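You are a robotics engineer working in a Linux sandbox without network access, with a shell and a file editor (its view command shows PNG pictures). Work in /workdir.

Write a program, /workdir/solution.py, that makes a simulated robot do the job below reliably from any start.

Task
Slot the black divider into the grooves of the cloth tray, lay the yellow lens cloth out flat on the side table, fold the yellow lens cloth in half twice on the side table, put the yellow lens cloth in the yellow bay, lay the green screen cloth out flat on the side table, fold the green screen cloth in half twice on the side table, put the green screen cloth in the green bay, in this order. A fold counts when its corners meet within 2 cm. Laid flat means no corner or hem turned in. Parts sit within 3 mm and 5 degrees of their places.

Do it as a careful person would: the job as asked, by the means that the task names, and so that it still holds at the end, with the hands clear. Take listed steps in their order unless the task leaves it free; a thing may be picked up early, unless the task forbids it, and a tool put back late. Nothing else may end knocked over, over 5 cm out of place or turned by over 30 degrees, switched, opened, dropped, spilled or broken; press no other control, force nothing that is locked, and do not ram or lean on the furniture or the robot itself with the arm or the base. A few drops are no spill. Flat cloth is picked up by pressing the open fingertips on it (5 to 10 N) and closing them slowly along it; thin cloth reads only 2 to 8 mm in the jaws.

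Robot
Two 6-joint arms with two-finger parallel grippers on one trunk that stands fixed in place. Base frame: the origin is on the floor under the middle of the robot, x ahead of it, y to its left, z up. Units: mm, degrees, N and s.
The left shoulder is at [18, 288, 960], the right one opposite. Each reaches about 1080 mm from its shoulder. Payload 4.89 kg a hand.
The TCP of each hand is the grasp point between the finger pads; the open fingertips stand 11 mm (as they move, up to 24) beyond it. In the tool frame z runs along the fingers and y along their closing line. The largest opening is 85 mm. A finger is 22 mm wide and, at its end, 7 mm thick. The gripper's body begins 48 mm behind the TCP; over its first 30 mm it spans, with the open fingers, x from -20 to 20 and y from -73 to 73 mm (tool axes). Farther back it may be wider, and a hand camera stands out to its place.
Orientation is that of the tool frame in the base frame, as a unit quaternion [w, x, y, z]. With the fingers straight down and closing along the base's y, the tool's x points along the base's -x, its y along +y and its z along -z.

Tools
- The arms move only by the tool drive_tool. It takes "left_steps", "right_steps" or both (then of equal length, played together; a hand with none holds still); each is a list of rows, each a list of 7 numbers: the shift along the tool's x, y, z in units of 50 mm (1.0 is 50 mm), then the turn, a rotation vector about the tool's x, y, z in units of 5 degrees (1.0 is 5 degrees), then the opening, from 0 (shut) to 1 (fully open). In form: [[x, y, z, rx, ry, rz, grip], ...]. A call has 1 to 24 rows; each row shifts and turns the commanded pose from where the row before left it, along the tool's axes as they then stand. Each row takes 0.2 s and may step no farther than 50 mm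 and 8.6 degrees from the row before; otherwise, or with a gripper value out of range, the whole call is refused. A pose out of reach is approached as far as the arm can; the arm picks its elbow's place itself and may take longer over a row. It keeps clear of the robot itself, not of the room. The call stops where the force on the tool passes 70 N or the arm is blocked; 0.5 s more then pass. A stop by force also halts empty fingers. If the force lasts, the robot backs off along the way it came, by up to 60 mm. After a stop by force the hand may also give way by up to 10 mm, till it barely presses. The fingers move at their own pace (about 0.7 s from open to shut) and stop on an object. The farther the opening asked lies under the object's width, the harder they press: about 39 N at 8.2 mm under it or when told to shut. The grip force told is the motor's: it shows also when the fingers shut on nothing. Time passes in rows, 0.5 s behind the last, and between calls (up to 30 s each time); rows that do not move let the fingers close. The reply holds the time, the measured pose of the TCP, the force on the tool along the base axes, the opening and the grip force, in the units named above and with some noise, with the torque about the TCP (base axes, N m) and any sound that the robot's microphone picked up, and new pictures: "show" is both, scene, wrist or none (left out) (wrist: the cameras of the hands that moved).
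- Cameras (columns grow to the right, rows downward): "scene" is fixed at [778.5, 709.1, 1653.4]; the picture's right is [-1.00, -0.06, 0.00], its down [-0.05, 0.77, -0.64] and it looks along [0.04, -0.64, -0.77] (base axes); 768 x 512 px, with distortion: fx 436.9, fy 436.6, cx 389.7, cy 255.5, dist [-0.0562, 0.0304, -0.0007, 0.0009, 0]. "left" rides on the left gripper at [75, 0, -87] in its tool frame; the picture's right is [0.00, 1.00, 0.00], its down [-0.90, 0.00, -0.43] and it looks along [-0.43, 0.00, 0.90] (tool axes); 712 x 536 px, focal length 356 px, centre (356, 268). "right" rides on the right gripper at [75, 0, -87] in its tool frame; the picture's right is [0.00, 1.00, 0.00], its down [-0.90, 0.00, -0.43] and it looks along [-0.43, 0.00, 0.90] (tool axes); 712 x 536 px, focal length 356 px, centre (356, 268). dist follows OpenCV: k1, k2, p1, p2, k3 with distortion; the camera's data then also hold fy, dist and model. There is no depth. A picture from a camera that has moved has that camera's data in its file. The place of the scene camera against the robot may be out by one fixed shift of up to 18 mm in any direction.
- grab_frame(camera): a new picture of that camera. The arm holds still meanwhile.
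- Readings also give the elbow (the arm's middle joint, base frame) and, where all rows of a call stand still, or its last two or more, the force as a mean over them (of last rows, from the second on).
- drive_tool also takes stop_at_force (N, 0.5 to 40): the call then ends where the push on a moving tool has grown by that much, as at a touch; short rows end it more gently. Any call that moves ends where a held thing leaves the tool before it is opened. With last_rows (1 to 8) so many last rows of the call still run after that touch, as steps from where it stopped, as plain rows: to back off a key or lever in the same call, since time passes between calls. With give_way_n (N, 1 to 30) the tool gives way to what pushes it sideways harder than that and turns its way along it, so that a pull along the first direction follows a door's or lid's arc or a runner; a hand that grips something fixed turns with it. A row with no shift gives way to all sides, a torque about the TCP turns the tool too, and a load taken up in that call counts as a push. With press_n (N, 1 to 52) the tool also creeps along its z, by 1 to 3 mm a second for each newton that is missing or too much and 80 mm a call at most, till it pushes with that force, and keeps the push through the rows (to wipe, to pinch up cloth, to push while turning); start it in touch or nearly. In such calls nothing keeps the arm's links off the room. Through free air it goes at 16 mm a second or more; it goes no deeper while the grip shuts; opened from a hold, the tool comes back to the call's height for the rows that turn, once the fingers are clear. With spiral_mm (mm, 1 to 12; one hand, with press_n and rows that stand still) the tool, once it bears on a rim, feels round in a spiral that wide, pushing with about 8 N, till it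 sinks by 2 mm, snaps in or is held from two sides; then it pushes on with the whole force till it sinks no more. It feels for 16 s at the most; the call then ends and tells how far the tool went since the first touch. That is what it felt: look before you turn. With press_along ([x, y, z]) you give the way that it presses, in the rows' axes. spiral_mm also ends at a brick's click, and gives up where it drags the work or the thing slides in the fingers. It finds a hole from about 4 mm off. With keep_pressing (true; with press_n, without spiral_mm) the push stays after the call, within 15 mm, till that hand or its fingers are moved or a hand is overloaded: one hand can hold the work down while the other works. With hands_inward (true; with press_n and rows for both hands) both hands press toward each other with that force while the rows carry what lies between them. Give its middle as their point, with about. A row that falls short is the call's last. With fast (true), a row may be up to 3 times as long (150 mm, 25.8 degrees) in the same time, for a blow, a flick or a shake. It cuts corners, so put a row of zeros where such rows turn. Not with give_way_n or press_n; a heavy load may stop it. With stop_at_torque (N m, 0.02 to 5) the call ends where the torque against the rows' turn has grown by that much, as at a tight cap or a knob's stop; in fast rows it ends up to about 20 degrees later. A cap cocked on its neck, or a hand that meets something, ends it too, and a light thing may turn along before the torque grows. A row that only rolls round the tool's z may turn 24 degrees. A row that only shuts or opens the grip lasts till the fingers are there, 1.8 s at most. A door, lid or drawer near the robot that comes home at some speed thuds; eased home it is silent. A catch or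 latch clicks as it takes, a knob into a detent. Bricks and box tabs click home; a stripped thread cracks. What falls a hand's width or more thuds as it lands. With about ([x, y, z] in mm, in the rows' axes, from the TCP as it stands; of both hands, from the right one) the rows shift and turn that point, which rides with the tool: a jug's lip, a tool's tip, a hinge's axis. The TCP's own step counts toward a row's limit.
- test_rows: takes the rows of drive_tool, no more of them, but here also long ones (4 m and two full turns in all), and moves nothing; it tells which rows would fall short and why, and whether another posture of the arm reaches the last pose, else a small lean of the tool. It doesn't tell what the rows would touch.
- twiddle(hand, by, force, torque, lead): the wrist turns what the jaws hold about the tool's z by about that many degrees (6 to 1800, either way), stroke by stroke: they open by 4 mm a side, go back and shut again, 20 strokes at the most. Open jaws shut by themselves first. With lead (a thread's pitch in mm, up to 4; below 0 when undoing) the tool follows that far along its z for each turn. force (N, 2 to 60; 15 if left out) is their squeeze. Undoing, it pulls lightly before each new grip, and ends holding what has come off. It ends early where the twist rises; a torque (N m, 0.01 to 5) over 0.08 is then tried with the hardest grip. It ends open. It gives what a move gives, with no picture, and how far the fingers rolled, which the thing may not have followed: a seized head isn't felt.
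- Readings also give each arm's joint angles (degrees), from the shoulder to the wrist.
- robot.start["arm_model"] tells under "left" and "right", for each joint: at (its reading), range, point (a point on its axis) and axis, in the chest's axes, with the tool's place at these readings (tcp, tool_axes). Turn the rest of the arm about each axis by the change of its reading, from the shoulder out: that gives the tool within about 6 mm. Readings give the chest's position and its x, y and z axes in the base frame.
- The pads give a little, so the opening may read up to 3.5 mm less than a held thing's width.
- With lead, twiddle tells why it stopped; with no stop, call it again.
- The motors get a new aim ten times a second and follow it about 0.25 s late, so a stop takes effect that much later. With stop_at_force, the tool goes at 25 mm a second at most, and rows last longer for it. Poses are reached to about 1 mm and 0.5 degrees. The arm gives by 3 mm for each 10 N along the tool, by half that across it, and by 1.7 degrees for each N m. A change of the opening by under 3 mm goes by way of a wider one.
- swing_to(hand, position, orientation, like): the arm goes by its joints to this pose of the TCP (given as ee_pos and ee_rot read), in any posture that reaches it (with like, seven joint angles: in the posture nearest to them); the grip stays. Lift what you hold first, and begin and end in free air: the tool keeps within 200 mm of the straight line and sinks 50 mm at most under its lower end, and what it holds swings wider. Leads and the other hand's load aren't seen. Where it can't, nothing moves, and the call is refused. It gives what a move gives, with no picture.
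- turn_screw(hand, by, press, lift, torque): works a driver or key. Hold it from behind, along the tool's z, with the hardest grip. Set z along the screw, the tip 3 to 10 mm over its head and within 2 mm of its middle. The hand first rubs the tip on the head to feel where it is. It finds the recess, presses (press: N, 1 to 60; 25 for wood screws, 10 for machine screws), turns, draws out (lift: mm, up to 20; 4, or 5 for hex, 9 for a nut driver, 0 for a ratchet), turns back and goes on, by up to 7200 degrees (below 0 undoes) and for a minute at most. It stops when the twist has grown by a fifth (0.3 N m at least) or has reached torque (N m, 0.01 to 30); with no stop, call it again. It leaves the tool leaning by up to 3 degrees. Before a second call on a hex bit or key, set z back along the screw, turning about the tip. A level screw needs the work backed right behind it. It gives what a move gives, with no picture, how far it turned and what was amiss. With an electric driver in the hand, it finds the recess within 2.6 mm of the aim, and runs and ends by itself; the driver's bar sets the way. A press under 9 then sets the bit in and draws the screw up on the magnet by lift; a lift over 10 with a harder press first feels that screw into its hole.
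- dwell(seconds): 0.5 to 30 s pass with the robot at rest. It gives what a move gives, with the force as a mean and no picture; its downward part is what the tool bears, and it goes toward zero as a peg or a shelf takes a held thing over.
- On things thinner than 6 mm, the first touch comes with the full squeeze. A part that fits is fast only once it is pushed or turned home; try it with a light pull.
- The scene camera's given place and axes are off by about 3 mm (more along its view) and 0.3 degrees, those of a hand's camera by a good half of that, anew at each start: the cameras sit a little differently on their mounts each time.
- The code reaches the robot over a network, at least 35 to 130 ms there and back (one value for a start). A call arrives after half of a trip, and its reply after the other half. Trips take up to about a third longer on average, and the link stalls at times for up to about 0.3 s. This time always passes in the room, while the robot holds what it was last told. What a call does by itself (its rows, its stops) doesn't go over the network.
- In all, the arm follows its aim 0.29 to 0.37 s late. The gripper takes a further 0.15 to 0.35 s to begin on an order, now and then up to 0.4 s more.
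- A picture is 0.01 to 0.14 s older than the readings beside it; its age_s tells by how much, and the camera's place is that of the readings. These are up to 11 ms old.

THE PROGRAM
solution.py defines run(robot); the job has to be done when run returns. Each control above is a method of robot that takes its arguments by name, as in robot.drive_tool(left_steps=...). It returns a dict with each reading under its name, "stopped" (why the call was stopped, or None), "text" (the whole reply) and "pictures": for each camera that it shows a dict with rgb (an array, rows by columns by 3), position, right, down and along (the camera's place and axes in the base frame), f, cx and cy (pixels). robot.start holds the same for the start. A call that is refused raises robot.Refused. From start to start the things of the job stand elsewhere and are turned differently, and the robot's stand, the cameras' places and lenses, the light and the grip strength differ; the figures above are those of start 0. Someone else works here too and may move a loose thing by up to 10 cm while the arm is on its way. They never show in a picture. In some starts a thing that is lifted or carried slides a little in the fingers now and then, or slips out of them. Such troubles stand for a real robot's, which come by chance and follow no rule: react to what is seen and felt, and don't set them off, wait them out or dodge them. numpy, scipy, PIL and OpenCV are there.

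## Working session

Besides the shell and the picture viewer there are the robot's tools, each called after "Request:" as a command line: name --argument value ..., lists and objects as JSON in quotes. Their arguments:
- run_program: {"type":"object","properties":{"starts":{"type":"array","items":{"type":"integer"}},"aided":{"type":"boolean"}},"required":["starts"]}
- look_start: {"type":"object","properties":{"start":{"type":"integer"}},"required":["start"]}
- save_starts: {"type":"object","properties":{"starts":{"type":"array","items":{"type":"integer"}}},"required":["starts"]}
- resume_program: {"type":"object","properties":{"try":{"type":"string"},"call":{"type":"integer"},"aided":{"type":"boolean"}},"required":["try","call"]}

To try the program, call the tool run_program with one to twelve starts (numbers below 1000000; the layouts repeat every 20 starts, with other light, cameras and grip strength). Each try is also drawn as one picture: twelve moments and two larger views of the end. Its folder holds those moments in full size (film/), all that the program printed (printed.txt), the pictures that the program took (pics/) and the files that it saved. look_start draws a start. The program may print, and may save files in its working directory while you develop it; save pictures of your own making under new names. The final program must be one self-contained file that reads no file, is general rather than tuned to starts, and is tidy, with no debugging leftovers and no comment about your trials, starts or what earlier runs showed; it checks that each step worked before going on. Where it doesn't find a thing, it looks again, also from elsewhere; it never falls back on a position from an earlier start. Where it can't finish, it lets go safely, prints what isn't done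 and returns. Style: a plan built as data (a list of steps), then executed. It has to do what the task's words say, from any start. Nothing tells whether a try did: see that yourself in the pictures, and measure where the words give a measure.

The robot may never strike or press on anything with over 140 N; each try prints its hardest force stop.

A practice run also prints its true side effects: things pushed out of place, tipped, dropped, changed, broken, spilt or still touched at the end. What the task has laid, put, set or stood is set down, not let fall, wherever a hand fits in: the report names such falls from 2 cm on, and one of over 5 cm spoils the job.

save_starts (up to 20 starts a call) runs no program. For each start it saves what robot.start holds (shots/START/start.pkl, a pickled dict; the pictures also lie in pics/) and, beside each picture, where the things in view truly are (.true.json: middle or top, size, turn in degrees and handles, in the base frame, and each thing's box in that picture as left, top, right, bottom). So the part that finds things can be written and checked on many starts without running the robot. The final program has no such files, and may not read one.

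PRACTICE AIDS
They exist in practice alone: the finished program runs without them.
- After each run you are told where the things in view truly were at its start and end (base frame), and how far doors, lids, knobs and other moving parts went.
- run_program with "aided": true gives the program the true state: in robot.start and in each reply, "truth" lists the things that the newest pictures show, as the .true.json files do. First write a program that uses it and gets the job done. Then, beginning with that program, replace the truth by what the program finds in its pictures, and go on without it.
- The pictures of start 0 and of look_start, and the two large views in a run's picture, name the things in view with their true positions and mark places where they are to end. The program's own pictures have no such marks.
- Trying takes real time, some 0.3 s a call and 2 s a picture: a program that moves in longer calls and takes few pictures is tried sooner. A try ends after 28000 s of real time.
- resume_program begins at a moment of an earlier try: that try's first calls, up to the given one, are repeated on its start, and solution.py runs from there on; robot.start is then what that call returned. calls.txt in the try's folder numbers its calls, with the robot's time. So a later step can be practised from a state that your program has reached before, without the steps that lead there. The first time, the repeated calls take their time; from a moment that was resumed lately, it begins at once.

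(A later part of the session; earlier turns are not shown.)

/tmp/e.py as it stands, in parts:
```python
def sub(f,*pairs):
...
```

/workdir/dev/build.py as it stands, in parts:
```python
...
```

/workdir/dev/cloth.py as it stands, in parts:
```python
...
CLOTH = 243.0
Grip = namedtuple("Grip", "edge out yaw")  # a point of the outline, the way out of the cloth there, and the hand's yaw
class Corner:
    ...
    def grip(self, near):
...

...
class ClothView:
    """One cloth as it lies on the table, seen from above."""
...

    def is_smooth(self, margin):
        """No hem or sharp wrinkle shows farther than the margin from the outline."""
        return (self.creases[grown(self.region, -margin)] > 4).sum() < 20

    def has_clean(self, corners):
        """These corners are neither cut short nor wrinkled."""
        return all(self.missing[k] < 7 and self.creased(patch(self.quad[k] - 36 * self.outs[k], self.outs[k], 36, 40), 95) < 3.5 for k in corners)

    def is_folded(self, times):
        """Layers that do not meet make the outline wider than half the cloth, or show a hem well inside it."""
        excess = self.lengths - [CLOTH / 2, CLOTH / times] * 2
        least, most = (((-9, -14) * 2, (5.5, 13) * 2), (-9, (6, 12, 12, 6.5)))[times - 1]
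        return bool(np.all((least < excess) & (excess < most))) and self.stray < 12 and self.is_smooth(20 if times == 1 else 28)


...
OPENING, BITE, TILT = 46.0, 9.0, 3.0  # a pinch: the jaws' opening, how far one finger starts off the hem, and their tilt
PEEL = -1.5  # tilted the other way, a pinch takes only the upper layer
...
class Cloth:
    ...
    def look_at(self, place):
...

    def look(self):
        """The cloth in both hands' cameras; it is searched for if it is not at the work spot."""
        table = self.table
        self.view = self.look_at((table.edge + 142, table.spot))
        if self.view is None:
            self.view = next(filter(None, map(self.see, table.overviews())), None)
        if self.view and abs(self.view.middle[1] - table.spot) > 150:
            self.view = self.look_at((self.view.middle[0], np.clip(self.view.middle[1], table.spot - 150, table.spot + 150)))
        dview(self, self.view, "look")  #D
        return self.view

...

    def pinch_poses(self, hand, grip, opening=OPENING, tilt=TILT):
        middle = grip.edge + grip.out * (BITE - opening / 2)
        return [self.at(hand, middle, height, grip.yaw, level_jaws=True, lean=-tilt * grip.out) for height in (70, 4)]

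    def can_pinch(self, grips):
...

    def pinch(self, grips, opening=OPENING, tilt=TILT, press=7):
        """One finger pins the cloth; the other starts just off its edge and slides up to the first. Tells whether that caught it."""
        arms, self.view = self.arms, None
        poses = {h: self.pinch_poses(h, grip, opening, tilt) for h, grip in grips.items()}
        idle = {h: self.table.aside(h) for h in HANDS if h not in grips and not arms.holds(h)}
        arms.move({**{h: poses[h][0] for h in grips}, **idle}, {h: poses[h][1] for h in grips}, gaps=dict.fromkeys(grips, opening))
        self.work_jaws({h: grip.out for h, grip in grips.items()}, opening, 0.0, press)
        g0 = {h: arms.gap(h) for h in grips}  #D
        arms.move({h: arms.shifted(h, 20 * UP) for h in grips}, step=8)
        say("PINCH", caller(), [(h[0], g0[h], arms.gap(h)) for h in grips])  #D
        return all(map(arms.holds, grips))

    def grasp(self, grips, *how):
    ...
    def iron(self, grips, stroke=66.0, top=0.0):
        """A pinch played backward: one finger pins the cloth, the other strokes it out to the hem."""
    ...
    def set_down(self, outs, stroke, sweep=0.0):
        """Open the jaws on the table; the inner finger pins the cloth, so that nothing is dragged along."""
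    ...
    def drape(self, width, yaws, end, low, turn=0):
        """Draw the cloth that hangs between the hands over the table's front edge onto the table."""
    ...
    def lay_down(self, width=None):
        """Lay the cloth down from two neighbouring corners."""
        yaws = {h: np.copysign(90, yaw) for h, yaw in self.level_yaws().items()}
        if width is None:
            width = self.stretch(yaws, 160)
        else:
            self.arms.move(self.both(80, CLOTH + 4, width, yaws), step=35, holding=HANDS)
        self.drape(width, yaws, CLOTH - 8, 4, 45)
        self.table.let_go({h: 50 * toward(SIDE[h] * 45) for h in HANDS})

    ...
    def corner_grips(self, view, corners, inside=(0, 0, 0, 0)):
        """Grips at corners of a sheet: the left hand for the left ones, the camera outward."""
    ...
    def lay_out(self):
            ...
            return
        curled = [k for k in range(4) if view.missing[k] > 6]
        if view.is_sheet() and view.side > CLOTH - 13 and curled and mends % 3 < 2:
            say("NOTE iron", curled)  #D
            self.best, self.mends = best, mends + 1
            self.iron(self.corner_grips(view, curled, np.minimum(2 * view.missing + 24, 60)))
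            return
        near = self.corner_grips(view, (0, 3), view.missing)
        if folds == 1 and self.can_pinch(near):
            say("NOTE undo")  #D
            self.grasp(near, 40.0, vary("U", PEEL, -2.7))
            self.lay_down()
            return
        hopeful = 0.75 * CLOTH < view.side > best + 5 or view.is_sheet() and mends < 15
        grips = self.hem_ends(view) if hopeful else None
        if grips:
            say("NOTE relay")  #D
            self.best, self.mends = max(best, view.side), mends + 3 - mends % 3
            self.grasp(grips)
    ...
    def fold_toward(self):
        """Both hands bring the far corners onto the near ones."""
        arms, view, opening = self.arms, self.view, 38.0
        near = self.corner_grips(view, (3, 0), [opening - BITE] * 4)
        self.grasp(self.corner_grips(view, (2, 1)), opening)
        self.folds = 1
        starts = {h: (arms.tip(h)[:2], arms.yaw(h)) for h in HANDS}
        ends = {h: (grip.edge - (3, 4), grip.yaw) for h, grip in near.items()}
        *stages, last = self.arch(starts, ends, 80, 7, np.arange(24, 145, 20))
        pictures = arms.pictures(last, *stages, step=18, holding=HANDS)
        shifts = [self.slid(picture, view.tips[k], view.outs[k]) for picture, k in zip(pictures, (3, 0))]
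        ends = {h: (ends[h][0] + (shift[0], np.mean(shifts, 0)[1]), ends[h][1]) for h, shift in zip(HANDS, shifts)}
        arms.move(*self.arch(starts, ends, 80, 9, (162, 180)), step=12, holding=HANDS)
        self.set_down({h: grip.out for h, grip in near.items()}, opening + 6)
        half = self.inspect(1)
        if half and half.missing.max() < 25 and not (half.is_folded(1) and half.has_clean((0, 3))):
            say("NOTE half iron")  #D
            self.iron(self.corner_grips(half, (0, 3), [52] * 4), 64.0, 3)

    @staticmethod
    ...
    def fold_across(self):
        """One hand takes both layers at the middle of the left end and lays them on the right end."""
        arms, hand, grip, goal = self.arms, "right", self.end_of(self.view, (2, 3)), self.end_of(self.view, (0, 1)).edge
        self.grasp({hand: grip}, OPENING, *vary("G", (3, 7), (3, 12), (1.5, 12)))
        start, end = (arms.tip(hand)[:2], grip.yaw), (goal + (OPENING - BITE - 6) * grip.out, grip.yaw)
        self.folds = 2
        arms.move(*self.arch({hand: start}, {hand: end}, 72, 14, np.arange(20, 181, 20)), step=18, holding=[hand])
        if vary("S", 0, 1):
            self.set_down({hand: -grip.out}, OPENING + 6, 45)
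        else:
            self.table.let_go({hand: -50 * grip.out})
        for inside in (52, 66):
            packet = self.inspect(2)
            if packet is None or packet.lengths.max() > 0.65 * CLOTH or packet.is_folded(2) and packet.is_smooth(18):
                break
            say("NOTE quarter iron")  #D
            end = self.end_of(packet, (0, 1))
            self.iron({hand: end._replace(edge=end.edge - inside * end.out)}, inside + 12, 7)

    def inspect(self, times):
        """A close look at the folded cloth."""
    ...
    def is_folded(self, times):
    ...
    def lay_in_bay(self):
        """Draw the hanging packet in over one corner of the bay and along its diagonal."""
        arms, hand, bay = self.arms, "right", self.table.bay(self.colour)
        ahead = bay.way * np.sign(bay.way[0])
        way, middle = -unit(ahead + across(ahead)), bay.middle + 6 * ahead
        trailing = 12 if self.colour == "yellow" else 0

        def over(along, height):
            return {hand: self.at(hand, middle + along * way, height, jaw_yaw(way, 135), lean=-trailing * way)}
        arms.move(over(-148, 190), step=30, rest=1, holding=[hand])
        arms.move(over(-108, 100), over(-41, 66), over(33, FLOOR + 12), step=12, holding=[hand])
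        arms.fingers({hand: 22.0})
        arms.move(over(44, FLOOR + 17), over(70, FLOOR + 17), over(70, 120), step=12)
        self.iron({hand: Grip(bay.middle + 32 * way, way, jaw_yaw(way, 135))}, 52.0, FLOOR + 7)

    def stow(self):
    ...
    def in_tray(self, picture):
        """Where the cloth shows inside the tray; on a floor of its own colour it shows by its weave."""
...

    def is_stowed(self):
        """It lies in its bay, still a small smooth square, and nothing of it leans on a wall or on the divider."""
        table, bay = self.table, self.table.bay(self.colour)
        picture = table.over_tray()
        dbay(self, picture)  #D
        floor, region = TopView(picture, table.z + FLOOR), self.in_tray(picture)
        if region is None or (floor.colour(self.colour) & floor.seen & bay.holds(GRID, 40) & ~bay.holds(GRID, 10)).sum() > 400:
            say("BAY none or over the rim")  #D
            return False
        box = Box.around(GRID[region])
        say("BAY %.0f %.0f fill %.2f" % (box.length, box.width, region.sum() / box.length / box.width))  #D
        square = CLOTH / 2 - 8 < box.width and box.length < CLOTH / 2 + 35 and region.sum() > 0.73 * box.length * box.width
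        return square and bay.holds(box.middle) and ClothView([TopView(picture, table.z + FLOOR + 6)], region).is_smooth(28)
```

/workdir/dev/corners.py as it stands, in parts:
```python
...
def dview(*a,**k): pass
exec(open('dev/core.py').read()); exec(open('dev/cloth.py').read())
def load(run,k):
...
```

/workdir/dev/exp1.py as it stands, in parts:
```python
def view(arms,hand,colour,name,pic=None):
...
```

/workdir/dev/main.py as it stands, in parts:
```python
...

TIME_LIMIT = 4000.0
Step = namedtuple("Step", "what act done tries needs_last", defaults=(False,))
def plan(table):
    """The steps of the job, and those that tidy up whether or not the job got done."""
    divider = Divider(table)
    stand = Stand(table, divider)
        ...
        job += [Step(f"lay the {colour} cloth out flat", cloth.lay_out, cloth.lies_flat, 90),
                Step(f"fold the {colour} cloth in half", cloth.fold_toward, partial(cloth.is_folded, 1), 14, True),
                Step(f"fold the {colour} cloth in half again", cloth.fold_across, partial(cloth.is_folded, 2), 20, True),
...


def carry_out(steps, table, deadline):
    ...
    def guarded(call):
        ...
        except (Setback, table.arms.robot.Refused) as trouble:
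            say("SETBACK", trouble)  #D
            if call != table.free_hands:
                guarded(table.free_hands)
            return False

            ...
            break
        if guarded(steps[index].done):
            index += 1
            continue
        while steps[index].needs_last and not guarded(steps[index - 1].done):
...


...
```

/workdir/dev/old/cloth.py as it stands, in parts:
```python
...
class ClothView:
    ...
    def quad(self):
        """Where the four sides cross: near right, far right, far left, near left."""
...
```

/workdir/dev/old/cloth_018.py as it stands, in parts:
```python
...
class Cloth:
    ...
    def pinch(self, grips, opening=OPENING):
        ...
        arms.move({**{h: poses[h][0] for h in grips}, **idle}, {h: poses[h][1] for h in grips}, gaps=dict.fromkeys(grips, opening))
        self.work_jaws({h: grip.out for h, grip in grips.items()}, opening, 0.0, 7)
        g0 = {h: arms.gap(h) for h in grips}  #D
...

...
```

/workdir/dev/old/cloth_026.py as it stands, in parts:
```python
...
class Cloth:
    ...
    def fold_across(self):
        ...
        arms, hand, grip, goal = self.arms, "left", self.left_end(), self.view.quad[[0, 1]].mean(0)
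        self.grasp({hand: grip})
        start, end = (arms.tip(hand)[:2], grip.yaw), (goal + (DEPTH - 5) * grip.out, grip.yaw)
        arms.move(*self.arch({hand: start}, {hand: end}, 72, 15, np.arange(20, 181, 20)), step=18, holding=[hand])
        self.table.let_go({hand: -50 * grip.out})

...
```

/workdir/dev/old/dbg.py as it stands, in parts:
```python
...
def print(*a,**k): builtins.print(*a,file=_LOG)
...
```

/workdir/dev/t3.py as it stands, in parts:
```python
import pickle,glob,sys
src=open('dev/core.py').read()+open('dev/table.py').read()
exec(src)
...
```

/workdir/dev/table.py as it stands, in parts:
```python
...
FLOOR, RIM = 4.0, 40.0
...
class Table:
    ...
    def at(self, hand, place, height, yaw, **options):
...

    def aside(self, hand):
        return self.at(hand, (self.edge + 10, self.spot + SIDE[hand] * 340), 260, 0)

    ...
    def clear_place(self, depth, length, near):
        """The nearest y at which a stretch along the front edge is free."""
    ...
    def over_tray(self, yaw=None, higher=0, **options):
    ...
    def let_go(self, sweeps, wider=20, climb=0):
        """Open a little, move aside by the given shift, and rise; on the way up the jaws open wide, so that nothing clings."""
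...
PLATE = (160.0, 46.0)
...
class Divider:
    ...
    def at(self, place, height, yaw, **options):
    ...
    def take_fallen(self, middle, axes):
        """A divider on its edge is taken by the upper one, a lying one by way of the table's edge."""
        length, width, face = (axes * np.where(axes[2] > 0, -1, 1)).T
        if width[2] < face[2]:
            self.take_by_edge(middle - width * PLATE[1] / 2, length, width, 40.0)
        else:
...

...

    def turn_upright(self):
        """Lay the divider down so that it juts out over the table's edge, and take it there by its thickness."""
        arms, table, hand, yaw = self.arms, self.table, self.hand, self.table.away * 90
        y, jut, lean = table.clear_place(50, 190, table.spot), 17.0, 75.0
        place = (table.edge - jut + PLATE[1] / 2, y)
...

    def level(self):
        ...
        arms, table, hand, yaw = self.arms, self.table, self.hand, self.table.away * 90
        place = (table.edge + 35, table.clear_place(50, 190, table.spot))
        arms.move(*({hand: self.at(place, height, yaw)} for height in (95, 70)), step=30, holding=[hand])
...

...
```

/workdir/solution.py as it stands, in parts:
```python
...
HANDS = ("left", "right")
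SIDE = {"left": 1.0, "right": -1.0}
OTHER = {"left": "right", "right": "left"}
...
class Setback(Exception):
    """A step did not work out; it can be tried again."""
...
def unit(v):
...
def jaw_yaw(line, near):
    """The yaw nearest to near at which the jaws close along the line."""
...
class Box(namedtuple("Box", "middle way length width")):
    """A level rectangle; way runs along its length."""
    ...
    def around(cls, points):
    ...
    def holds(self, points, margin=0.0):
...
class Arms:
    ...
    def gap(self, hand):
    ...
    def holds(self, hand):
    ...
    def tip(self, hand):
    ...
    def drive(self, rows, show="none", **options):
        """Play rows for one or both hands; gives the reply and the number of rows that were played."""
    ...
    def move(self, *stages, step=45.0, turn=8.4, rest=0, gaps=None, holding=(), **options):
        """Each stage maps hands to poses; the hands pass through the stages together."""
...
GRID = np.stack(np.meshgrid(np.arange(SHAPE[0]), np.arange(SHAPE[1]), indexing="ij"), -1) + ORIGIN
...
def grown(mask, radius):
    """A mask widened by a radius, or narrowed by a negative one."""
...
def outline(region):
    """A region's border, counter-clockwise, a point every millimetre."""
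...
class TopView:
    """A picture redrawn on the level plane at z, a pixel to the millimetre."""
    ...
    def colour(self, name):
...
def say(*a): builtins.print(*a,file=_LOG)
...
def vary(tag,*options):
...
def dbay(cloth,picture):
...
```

View /tmp/bay.png

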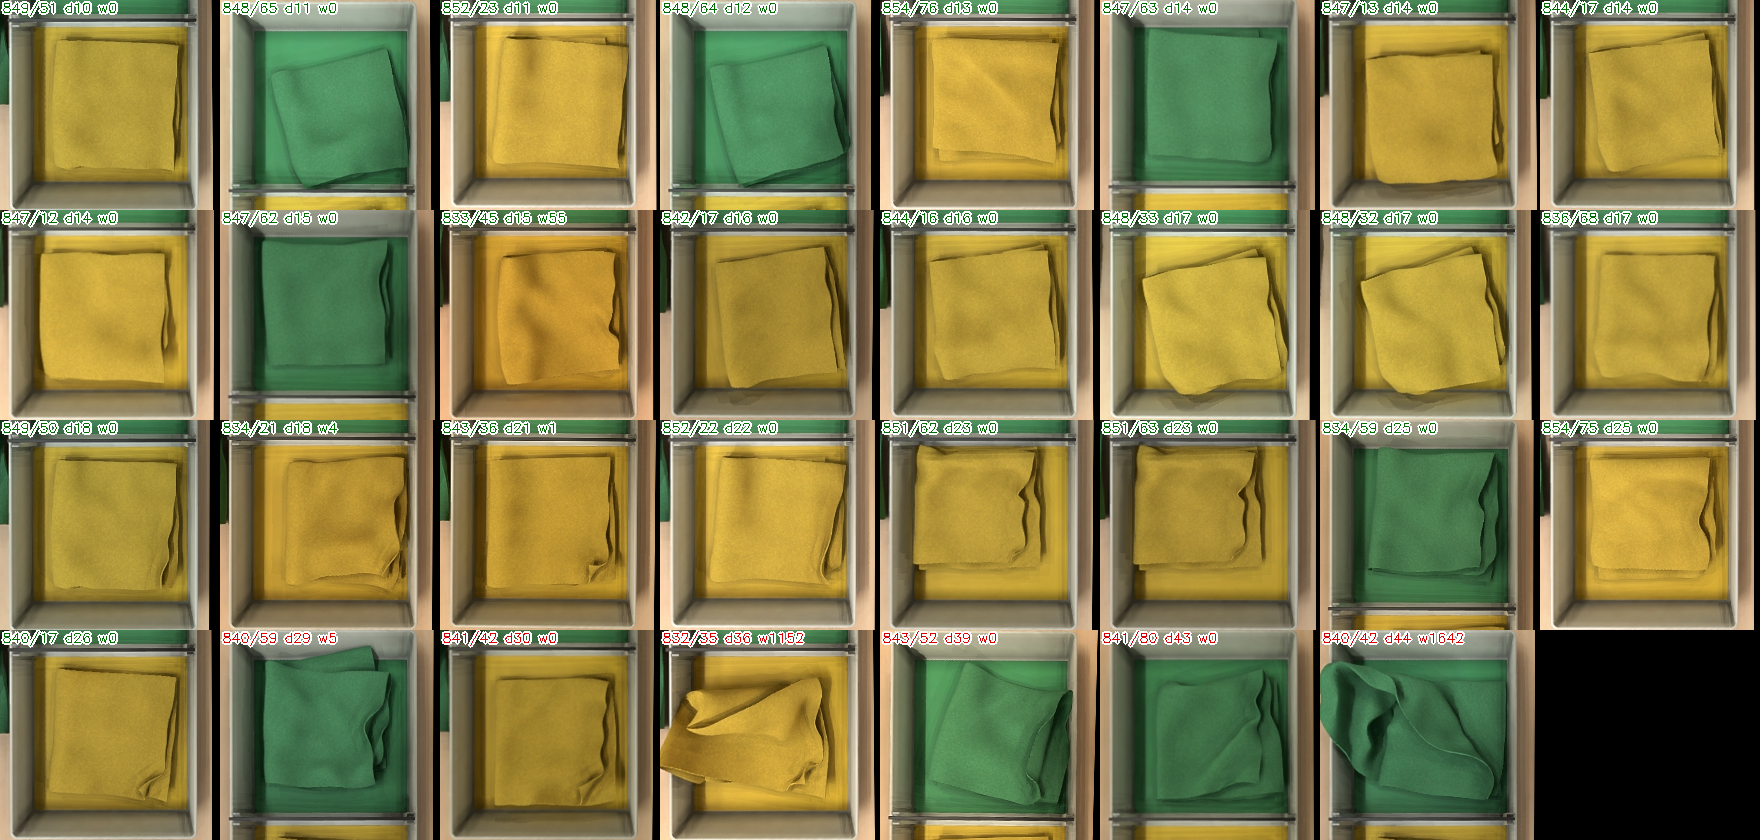

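View /tmp/a.png

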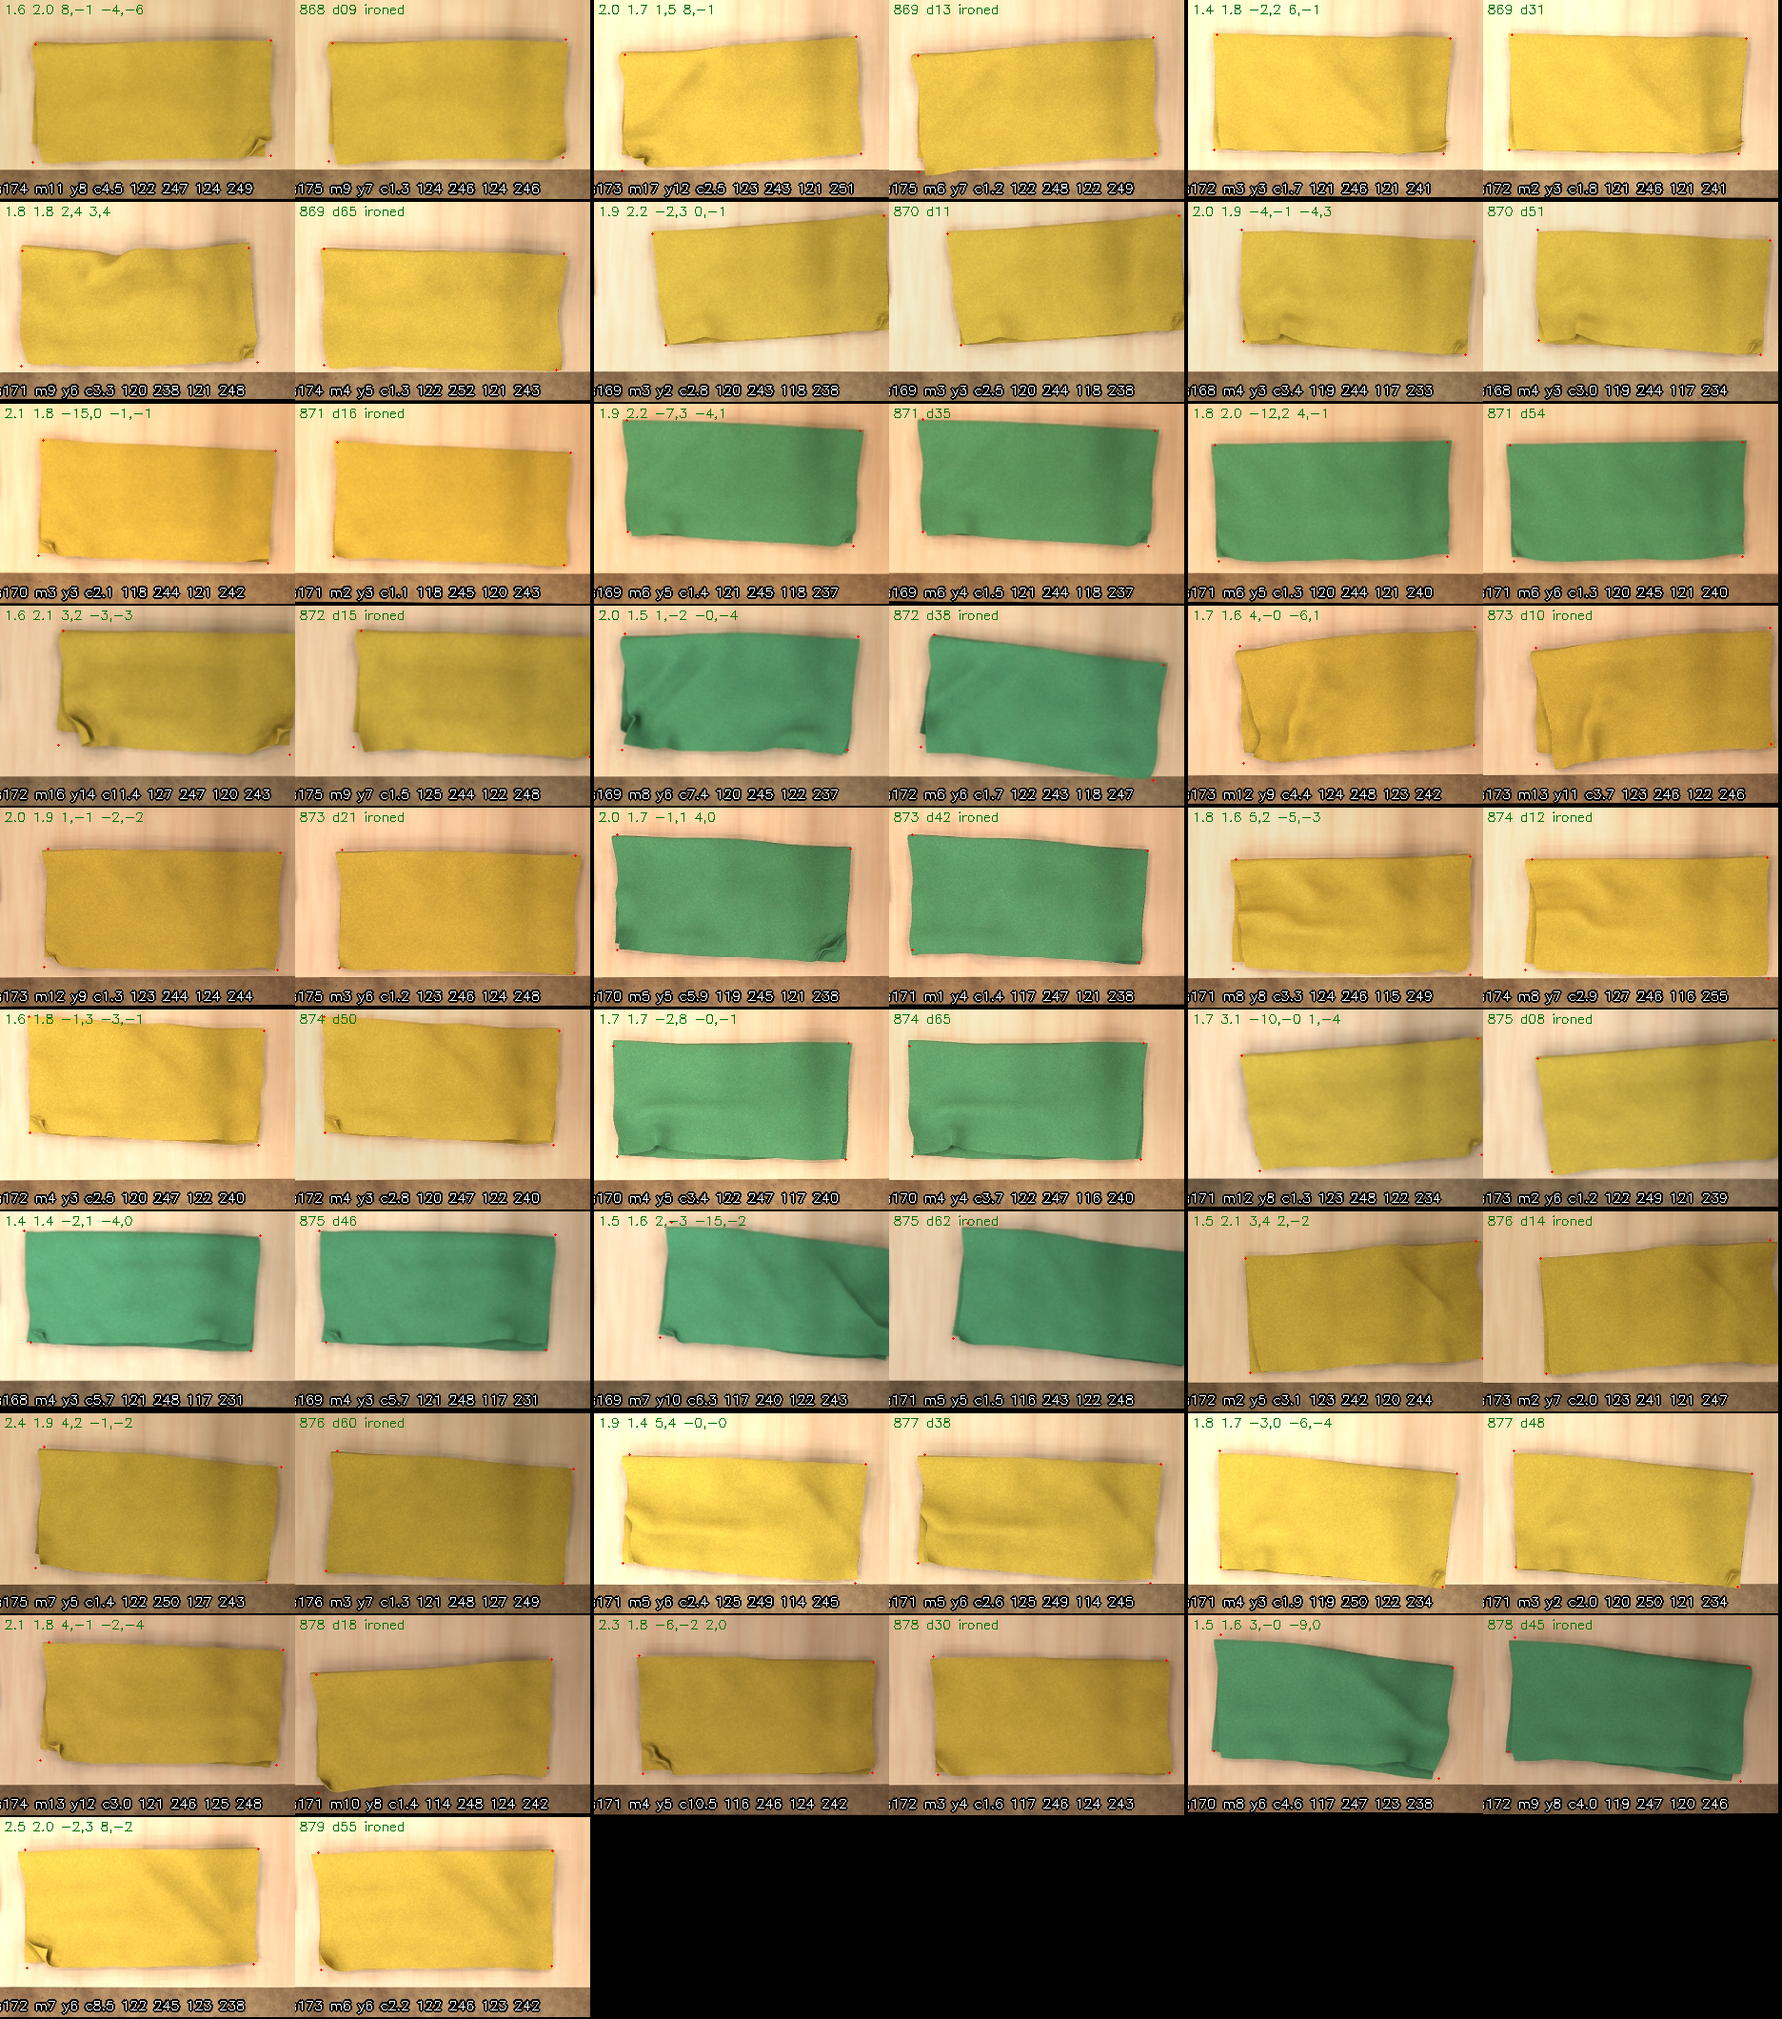

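```bash
cd /workdir; grep -h -A6 "VARY U" runs/032_*/log.txt | grep "VARY\|PINCH\|SETBACK" | cut -c1-80; cp dev/cloth.py dev/old/cloth_032.py; cp dev/table.py dev/old/table_032.py; cat > /tmp/ed3.py <<'EOF'
exec(open('/tmp/e.py').read())
import re
s=open('dev/cloth.py').read()
a=s.index('    def has_clean('); b=s.index('    def is_folded(self, times):\n        """Layers')
s=s[:a]+s[b:]
a=s.index('    def is_stowed(self):')
s=s[:a]+'''    def packet_in_bay(self):
        """The cloth, if it lies in its bay as a small square and nothing of it leans on a wall or on the divider."""
        table, bay = self.table, self.table.bay(self.colour)
        picture = table.over_tray()
        dbay(self, picture)  #D
        floor, region = TopView(picture, table.z + FLOOR), self.in_tray(picture)
        if region is None or (floor.colour(self.colour) & floor.seen & bay.holds(GRID, 40) & ~bay.holds(GRID, 10)).sum() > 400:
            say("BAY none or over the rim")  #D
            return None
        box = Box.around(GRID[region])
        say("BAY %.0f %.0f fill %.2f" % (box.length, box.width, region.sum() / box.length / box.width))  #D
        sized = CLOTH / 2 - 8 < box.width and box.length < CLOTH / 2 + 35 and box.length + box.width < CLOTH + 49
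        if sized and region.sum() > 0.73 * box.length * box.width and bay.holds(box.middle):
            return ClothView([TopView(picture, table.z + FLOOR + 6)], region)
        return None

    def is_stowed(self):
        packet = self.packet_in_bay()
        return bool(packet) and packet.is_smooth(26)
'''
open('dev/cloth.py','w').write(s)
sub('dev/cloth.py',
('''    def is_smooth(self, margin):
        """No hem or sharp wrinkle shows farther than the margin from the outline."""
        return (self.creases[grown(self.region, -margin)] > 4).sum() < 20
''','''    def is_smooth(self, margin):
        """No hem or sharp wrinkle shows farther than the margin from the outline."""
        return (self.creases[grown(self.region, -margin)] > 4).sum() < self.side ** 2 / 750
'''),
('''(5.5, 13) * 2), (-9, (6, 12, 12, 6.5)))''','''(6, 13) * 2), (-9, (6.5, 9, 12, 6.5)))'''),
('''    def look(self):
        """The cloth in both hands' cameras; it is searched for if it is not at the work spot."""
        table = self.table
        self.view = self.look_at((table.edge + 142, table.spot))
''','''    def shake_off(self):
        """A corner can catch on a finger's joint; working the jaws and jogging the hands frees it."""
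        rows = [[0, 0, jolt, 0, 0, 0, grip] for grip in (0.0, 1.0) * 2 for jolt in (0.9, -0.9) * 3]
        self.arms.drive(dict.fromkeys(HANDS, rows))

    def look(self, least=0.4 * CLOTH):
        """The cloth in both hands' cameras. If too little of it shows, it may hang on a hand or lie elsewhere."""
        table = self.table
        self.view = self.look_at((table.edge + 142, table.spot))
        if self.view is None or self.view.side < least:
            self.shake_off()
            self.view = self.look_at((table.edge + 142, table.spot))
'''),
('''tilt=TILT, press=7):''','''tilt=TILT):'''),
('''opening, 0.0, press)''','''opening, 0.0, 7)'''),
('''self.drape(width, yaws, CLOTH - 8, 4, 45)''','''self.drape(width, yaws, CLOTH, 4, 45)'''),
('''        if folds == 1 and self.can_pinch(near):''','''        if folds == 1 and view.is_strip() and self.can_pinch(near):'''),
('''vary("U", PEEL, -2.7))''','''PEEL)'''),
('''    def is_smooth(self, margin):''','''    def is_strip(self):
        """Roughly a half, its long sides along the table's edge."""
        return self.missing.max() < 25 and self.quad[3, 1] - self.quad[0, 1] > CLOTH - 35 and self.side > 0.6 * CLOTH

    def is_smooth(self, margin):'''),
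('''        self.grasp(self.corner_grips(view, (2, 1)), opening)
''','''        self.grasp(self.corner_grips(view, (2, 1)), opening)
        if min(map(arms.gap, HANDS)) < 1.2:
            raise Setback("a corner is barely held")
'''),
('''(grip.edge - (3, 4), grip.yaw)''','''(grip.edge + (1, -4.5), grip.yaw)'''),
('''        """Both hands bring the far corners onto the near ones."""''',
 '''        """Both hands bring the far corners onto the near ones; the lower layer is left showing at the end to be taken next."""'''),
('''        half = self.inspect(1)
        if half and half.missing.max() < 25 and not (half.is_folded(1) and half.has_clean((0, 3))):
            say("NOTE half iron")  #D
            self.iron(self.corner_grips(half, (0, 3), [52] * 4), 64.0, 3)
''','''        half = self.look(0.6 * CLOTH)
        if half and half.is_strip() and half.quad[:, 0].min() > self.table.edge - 10:
            self.iron(self.corner_grips(half, (0, 3), [52] * 4), 64.0, 3)
            self.look(0.6 * CLOTH)
'''),
('''        self.grasp({hand: grip}, OPENING, *vary("G", (3, 7), (3, 12), (1.5, 12)))
        start, end = (arms.tip(hand)[:2], grip.yaw), (goal + (OPENING - BITE - 6) * grip.out, grip.yaw)
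''','''        self.grasp({hand: grip})
        short = OPENING - BITE + (5 if arms.gap(hand) < 4 else -2)  # a thin pinch leaves more cloth beyond the fingers
        start, end = (arms.tip(hand)[:2], grip.yaw), (goal + short * grip.out, grip.yaw)
'''),
('''        if vary("S", 0, 1):
            self.set_down({hand: -grip.out}, OPENING + 6, 45)
        else:
            self.table.let_go({hand: -50 * grip.out})
''','''        self.set_down({hand: -grip.out}, OPENING + 6, 45)
'''),
('''        """Draw the hanging packet in over one corner of the bay and along its diagonal."""''',
 '''        """Draw the hanging packet in over one corner of the bay and along its diagonal; stroke it if its hems stand up."""'''),
('''        self.iron({hand: Grip(bay.middle + 32 * way, way, jaw_yaw(way, 135))}, 52.0, FLOOR + 7)
''','''        packet = self.packet_in_bay()
        if packet and not packet.is_smooth(19):
            start = bay.middle + (32 + min((packet.middle - bay.middle) @ way, 0)) * way
            self.iron({hand: Grip(start, way, jaw_yaw(way, 135))}, 52.0, FLOOR + 4)
'''),
)
sub('dev/table.py',
('''        length, width, face = (axes * np.where(axes[2] > 0, -1, 1)).T
''','''        length, width, face = (axes * np.where(axes[2] > 0, -1, 1)).T
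        self.table.taken &= ~Box(middle[:2], unit(length[:2]), *PLATE).holds(GRID, 15)
'''),
('''    def turn_upright(self):''','''    def room(self):
        """The y of a free stretch of the table's front edge; the other hand makes way."""
        table, other = self.table, OTHER[self.hand]
        y = table.clear_place(50, 190, table.spot + 40 * table.away)
        self.arms.move({other: table.aside(other, y)})
        return y

    def turn_upright(self):'''),
('''y, jut, lean = table.clear_place(50, 190, table.spot), 17.0, 75.0''','''y, jut, lean = self.room(), 17.0, 75.0'''),
('''(table.edge + 35, table.clear_place(50, 190, table.spot))''','''(table.edge + 35, self.room())'''),
('''    def aside(self, hand):
        return self.at(hand, (self.edge + 10, self.spot + SIDE[hand] * 340), 260, 0)''',
'''    def aside(self, hand, y=None):
        return self.at(hand, (self.edge + 10, (self.spot if y is None else y) + SIDE[hand] * 340), 260, 0)'''),
)
sub('dev/main.py',
('TIME_LIMIT = 4000.0','TIME_LIMIT = 6000.0  # seconds'),
('partial(cloth.is_folded, 1), 14, True','partial(cloth.is_folded, 1), 24, True'),
('''            say("SETBACK", trouble)  #D
''','''            say("SETBACK", trouble)  #D
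            print(f"Setback: {trouble}.")
'''),
('''        if guarded(steps[index].done):
''','''        if guarded(steps[index].done):
            print(f"Done after {table.arms.now['clock']:.0f} s: {steps[index].what}.")
'''),
)
EOF
python /tmp/ed3.py && python dev/build.py dev && python dev/f1.py 2>&1 | grep -v '^#\|view d' | tail -50 | cut -c1-100; python dev/build.py final; python dev/lint.py; grep -n "vary\|say(\|#D" solution.py
```

```text
VARY U0
SETBACK an arm was stopped: stopped in row 20 (left hand): the force on the tool
VARY U1
PINCH lay_out [('r', 0.0, 0.0), ('l', 2.4, 2.4)]
SETBACK the pinch missed the cloth
VARY U0
PINCH lay_out [('r', 2.5, 2.5), ('l', 2.3, 2.3)]
VARY U0
PINCH lay_out [('r', 3.1, 3.1), ('l', 1.8, 1.8)]
VARY U1
PINCH lay_out [('r', 0.0, 0.0), ('l', 3.0, 3.0)]
SETBACK the pinch missed the cloth
VARY U0
PINCH lay_out [('r', 1.7, 1.7), ('l', 1.8, 1.8)]
1639 lines
SB stow the packet does not slide to the table's edge
BAY none or over the rim
SB find_in_tray the green cloth is not in view
32.0 False None
SB fetch the green cloth is not in view
PINCH pick_up [('l', 5.0, 5.0)]
  trail length 324 flaw 1.2 worst 0.0
PINCH open_up [('r', 5.0, 5.0)]
  taut at 328
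  trail length 352 flaw 0.0 worst 9.0
NOTE N0.8
PINCH open_up [('l', 5.0, 5.0)]
  taut at 328
PINCH pick_up [('r', 5.0, 5.0)]
  trail length 330 flaw 0.2 worst 0.0
PINCH open_up [('l', 5.0, 5.0)]
  taut at 328
  trail length 304 flaw 0.5 worst 9.0
NOTE N1.2
PINCH open_up [('r', 5.0, 5.0)]
  taut at 328
PINCH pick_up [('r', 5.0, 5.0)]
  trail length 330 flaw 0.2 worst 0.0
PINCH open_up [('l', 5.0, 5.0)]
  taut at 328
  trail length 304 flaw 0.5 worst 9.0
NOTE N1.2
PINCH open_up [('r', 5.0, 5.0)]
  taut at 328
True
PINCH fold_toward [('l', 5.0, 5.0), ('r', 5.0, 5.0)]
  slid [-0.8  2.6]
  slid [-0.7 -0.6]
False
PINCH fold_across [('r', 5.0, 5.0)]
PINCH fold_across [('r', 5.0, 5.0)]
False
NOTE relay
PINCH lay_out [('l', 5.0, 5.0), ('r', 5.0, 5.0)]
[774. -75.]
True
PINCH pick_up [('r', 5.0, 5.0)]
  trail length 299 flaw 1.2 worst 0.0
PINCH open_up [('l', 5.0, 5.0)]
  taut at 328
  trail length 307 flaw 16.0 worst 9.0
NOTE N2.2
PINCH open_up [('r', 5.0, 5.0)]
  taut at 328
END OK
1524 lines
unused []
longest line 141
```

```bash
cd /workdir; ls; ls dev | head -100; wc -l solution.py dev/core.py dev/table.py dev/cloth.py dev/main.py; cat dev/fake.py; cat dev/f1.py
```

```text
dev
pics
runs
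shots
solution.py
start0
acc.py
an17.py
an17b.py
bay.py
bd.py
build.py
cloth.py
cloth_010.py
core.py
corners.py
dbg.py
exp1.py
exp2.py
exp3.py
exp4.py
exp5.py
exp6.py
f1.py
f1s.py
fake.py
fl.py
g.png
g2.png
g2.py
grid.py
halves.py
hd.py
lib0.py
lint.py
m0.png
m12.png
m18.png
m6.png
main.py
mid.py
mont.py
old
pic.py
picks.py
pk.py
pk2.py
qd.py
qd2.py
seq.py
seq2.py
sl.py
slide.py
stats.py
stows.py
sum.py
t1.py
t2.py
t3.py
t30.py
t31.py
t32.py
t33.py
t34.py
t4.py
table.py
tiles.py
vis.py
x13.py
x14.py
x15.py
x16.py
x17.py
x18.py
x26.py
x27d.py
x30.py
x31d.py
x32.py
  1523 solution.py
   347 dev/core.py
   548 dev/table.py
   609 dev/cloth.py
    66 dev/main.py
  3093 total
# kinematic stand-in for the robot: catches typos, bad rows and unreachable places
import pickle,os,sys,glob,numpy as np,tempfile
from scipy.spatial.transform import Rotation as Rt
W='/workdir/'
g={}; os.chdir(tempfile.mkdtemp(prefix='fake')); exec(compile(open(W+'solution.py').read(),'solution.py','exec'),g); globals().update(g)
class Fake:
    class Refused(Exception): pass
    def __init__(s):
        s.start=pickle.load(open(sorted(glob.glob(W+'shots/*/start.pkl'))[0],'rb')); s.n=dict(s.start); s.pics=None; s.thick=5.0
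    def drive_tool(s,show='none',**k):
        for h in ('left','right'):
            rows=k.get(h+'_steps')
            if not rows: continue
            assert len(rows)<=24
            w,x,y,z=s.n[h+'_ee_rot']; R=Rt.from_quat([x,y,z,w]); p=np.array(s.n[h+'_ee_pos'],float)
            for r in rows:
                assert np.linalg.norm(r[:3])<=1 and np.linalg.norm(r[3:6])*5<=8.6 and 0<=r[6]<=1,r
                p=p+R.apply(np.array(r[:3])*50); R=R*Rt.from_rotvec(np.array(r[3:6])*5,degrees=True)
            x,y,z,w=R.as_quat(); s.n.update({h+'_ee_pos':p.tolist(),h+'_ee_rot':[w,x,y,z],h+'_finger_gap':max(rows[-1][6]*85,s.thick)})
        s.n['clock']+=0.2*len(k.get('left_steps') or k.get('right_steps'))+0.7
        return dict(s.n,stopped=None,text='',pictures=s.pics)
    def grab_frame(s,camera): return dict(pictures=s.pics)
def world(colour='yellow'):
    r=Fake(); t=Table(Arms(r)); t.z=740.0; t.edge=610.0; t.spot=-55.0; t.tray=Box(np.array([820.,-455]),np.array([1.,0]),*TRAY); t.tray_hand='right'; t.away=1.0; t.felt=True
    t.taken=np.zeros(SHAPE,bool); t.top=(GRID[...,0]>610)&(GRID[...,0]<1110)&(GRID[...,1]>-565)&(GRID[...,1]<495); t.cloths=np.zeros(SHAPE,bool); t.camera_error=np.zeros(3)
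    return r,t,Cloth(t,colour)
def show(r,name):
    p=pickle.load(open(W+'runs/'+name,'rb'))['pictures']; r.pics=dict(left=p[0],right=p[-1]); return p
exec(open('/workdir/dev/fake.py').read())
def tr(f,*a):
    try: return f(*a)
    except Setback as e: print('SB',f.__name__,e)
for colour in ('yellow','green'):
    r,t,c=world(); v=c.see(show(r,'016_start701/v15_quarter.pkl'),7); c.peek=lambda *a:v; c.colour=colour
    tr(c.push_to_edge,v)
    tr(c.take_packet,np.array([580.,-190]),toward(45)); tr(c.lay_in_bay)
    d=pickle.load(open(W+'runs/018_start725/v15_bay.pkl','rb')); r.pics=dict(left=d['before'],right=d['before']); t.tray=Box(*d['tray'])
    c.view=v; tr(c.stow); r.pics=dict(left=d['after'],right=d['after']); print(c.bare,tr(c.is_stowed),tr(c.find_in_tray)); tr(c.fetch,None)
r,t,c=world(); show(r,'016_start701/v10_look.pkl'); v=c.look()
for k in range(3): tr(c.open_up,v,k)
print(c.lies_flat()); c.fold_toward(); show(r,'016_start701/v13_half.pkl'); print(c.is_folded(1)); tr(c.fold_across); tr(c.fold_across) if c.inspect(1) else 0
show(r,'016_start701/v15_quarter.pkl'); print(c.is_folded(2))
show(r,'016_start701/v23_look.pkl'); c.colour,c.other='green','yellow'; c.look(); tr(c.lay_out); print(c.handle(c.look())); tr(c.make_room); t.withdraw(); print(t.hands_clear())
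r,t,c=world(); show(r,'016_start701/v13_half.pkl'); c.folds=1; c.view=c.inspect(1); v=c.view; tr(c.lay_out)
c.iron(c.corner_grips(v,(0,3),[52]*4),64.0,3); print('END OK')
```

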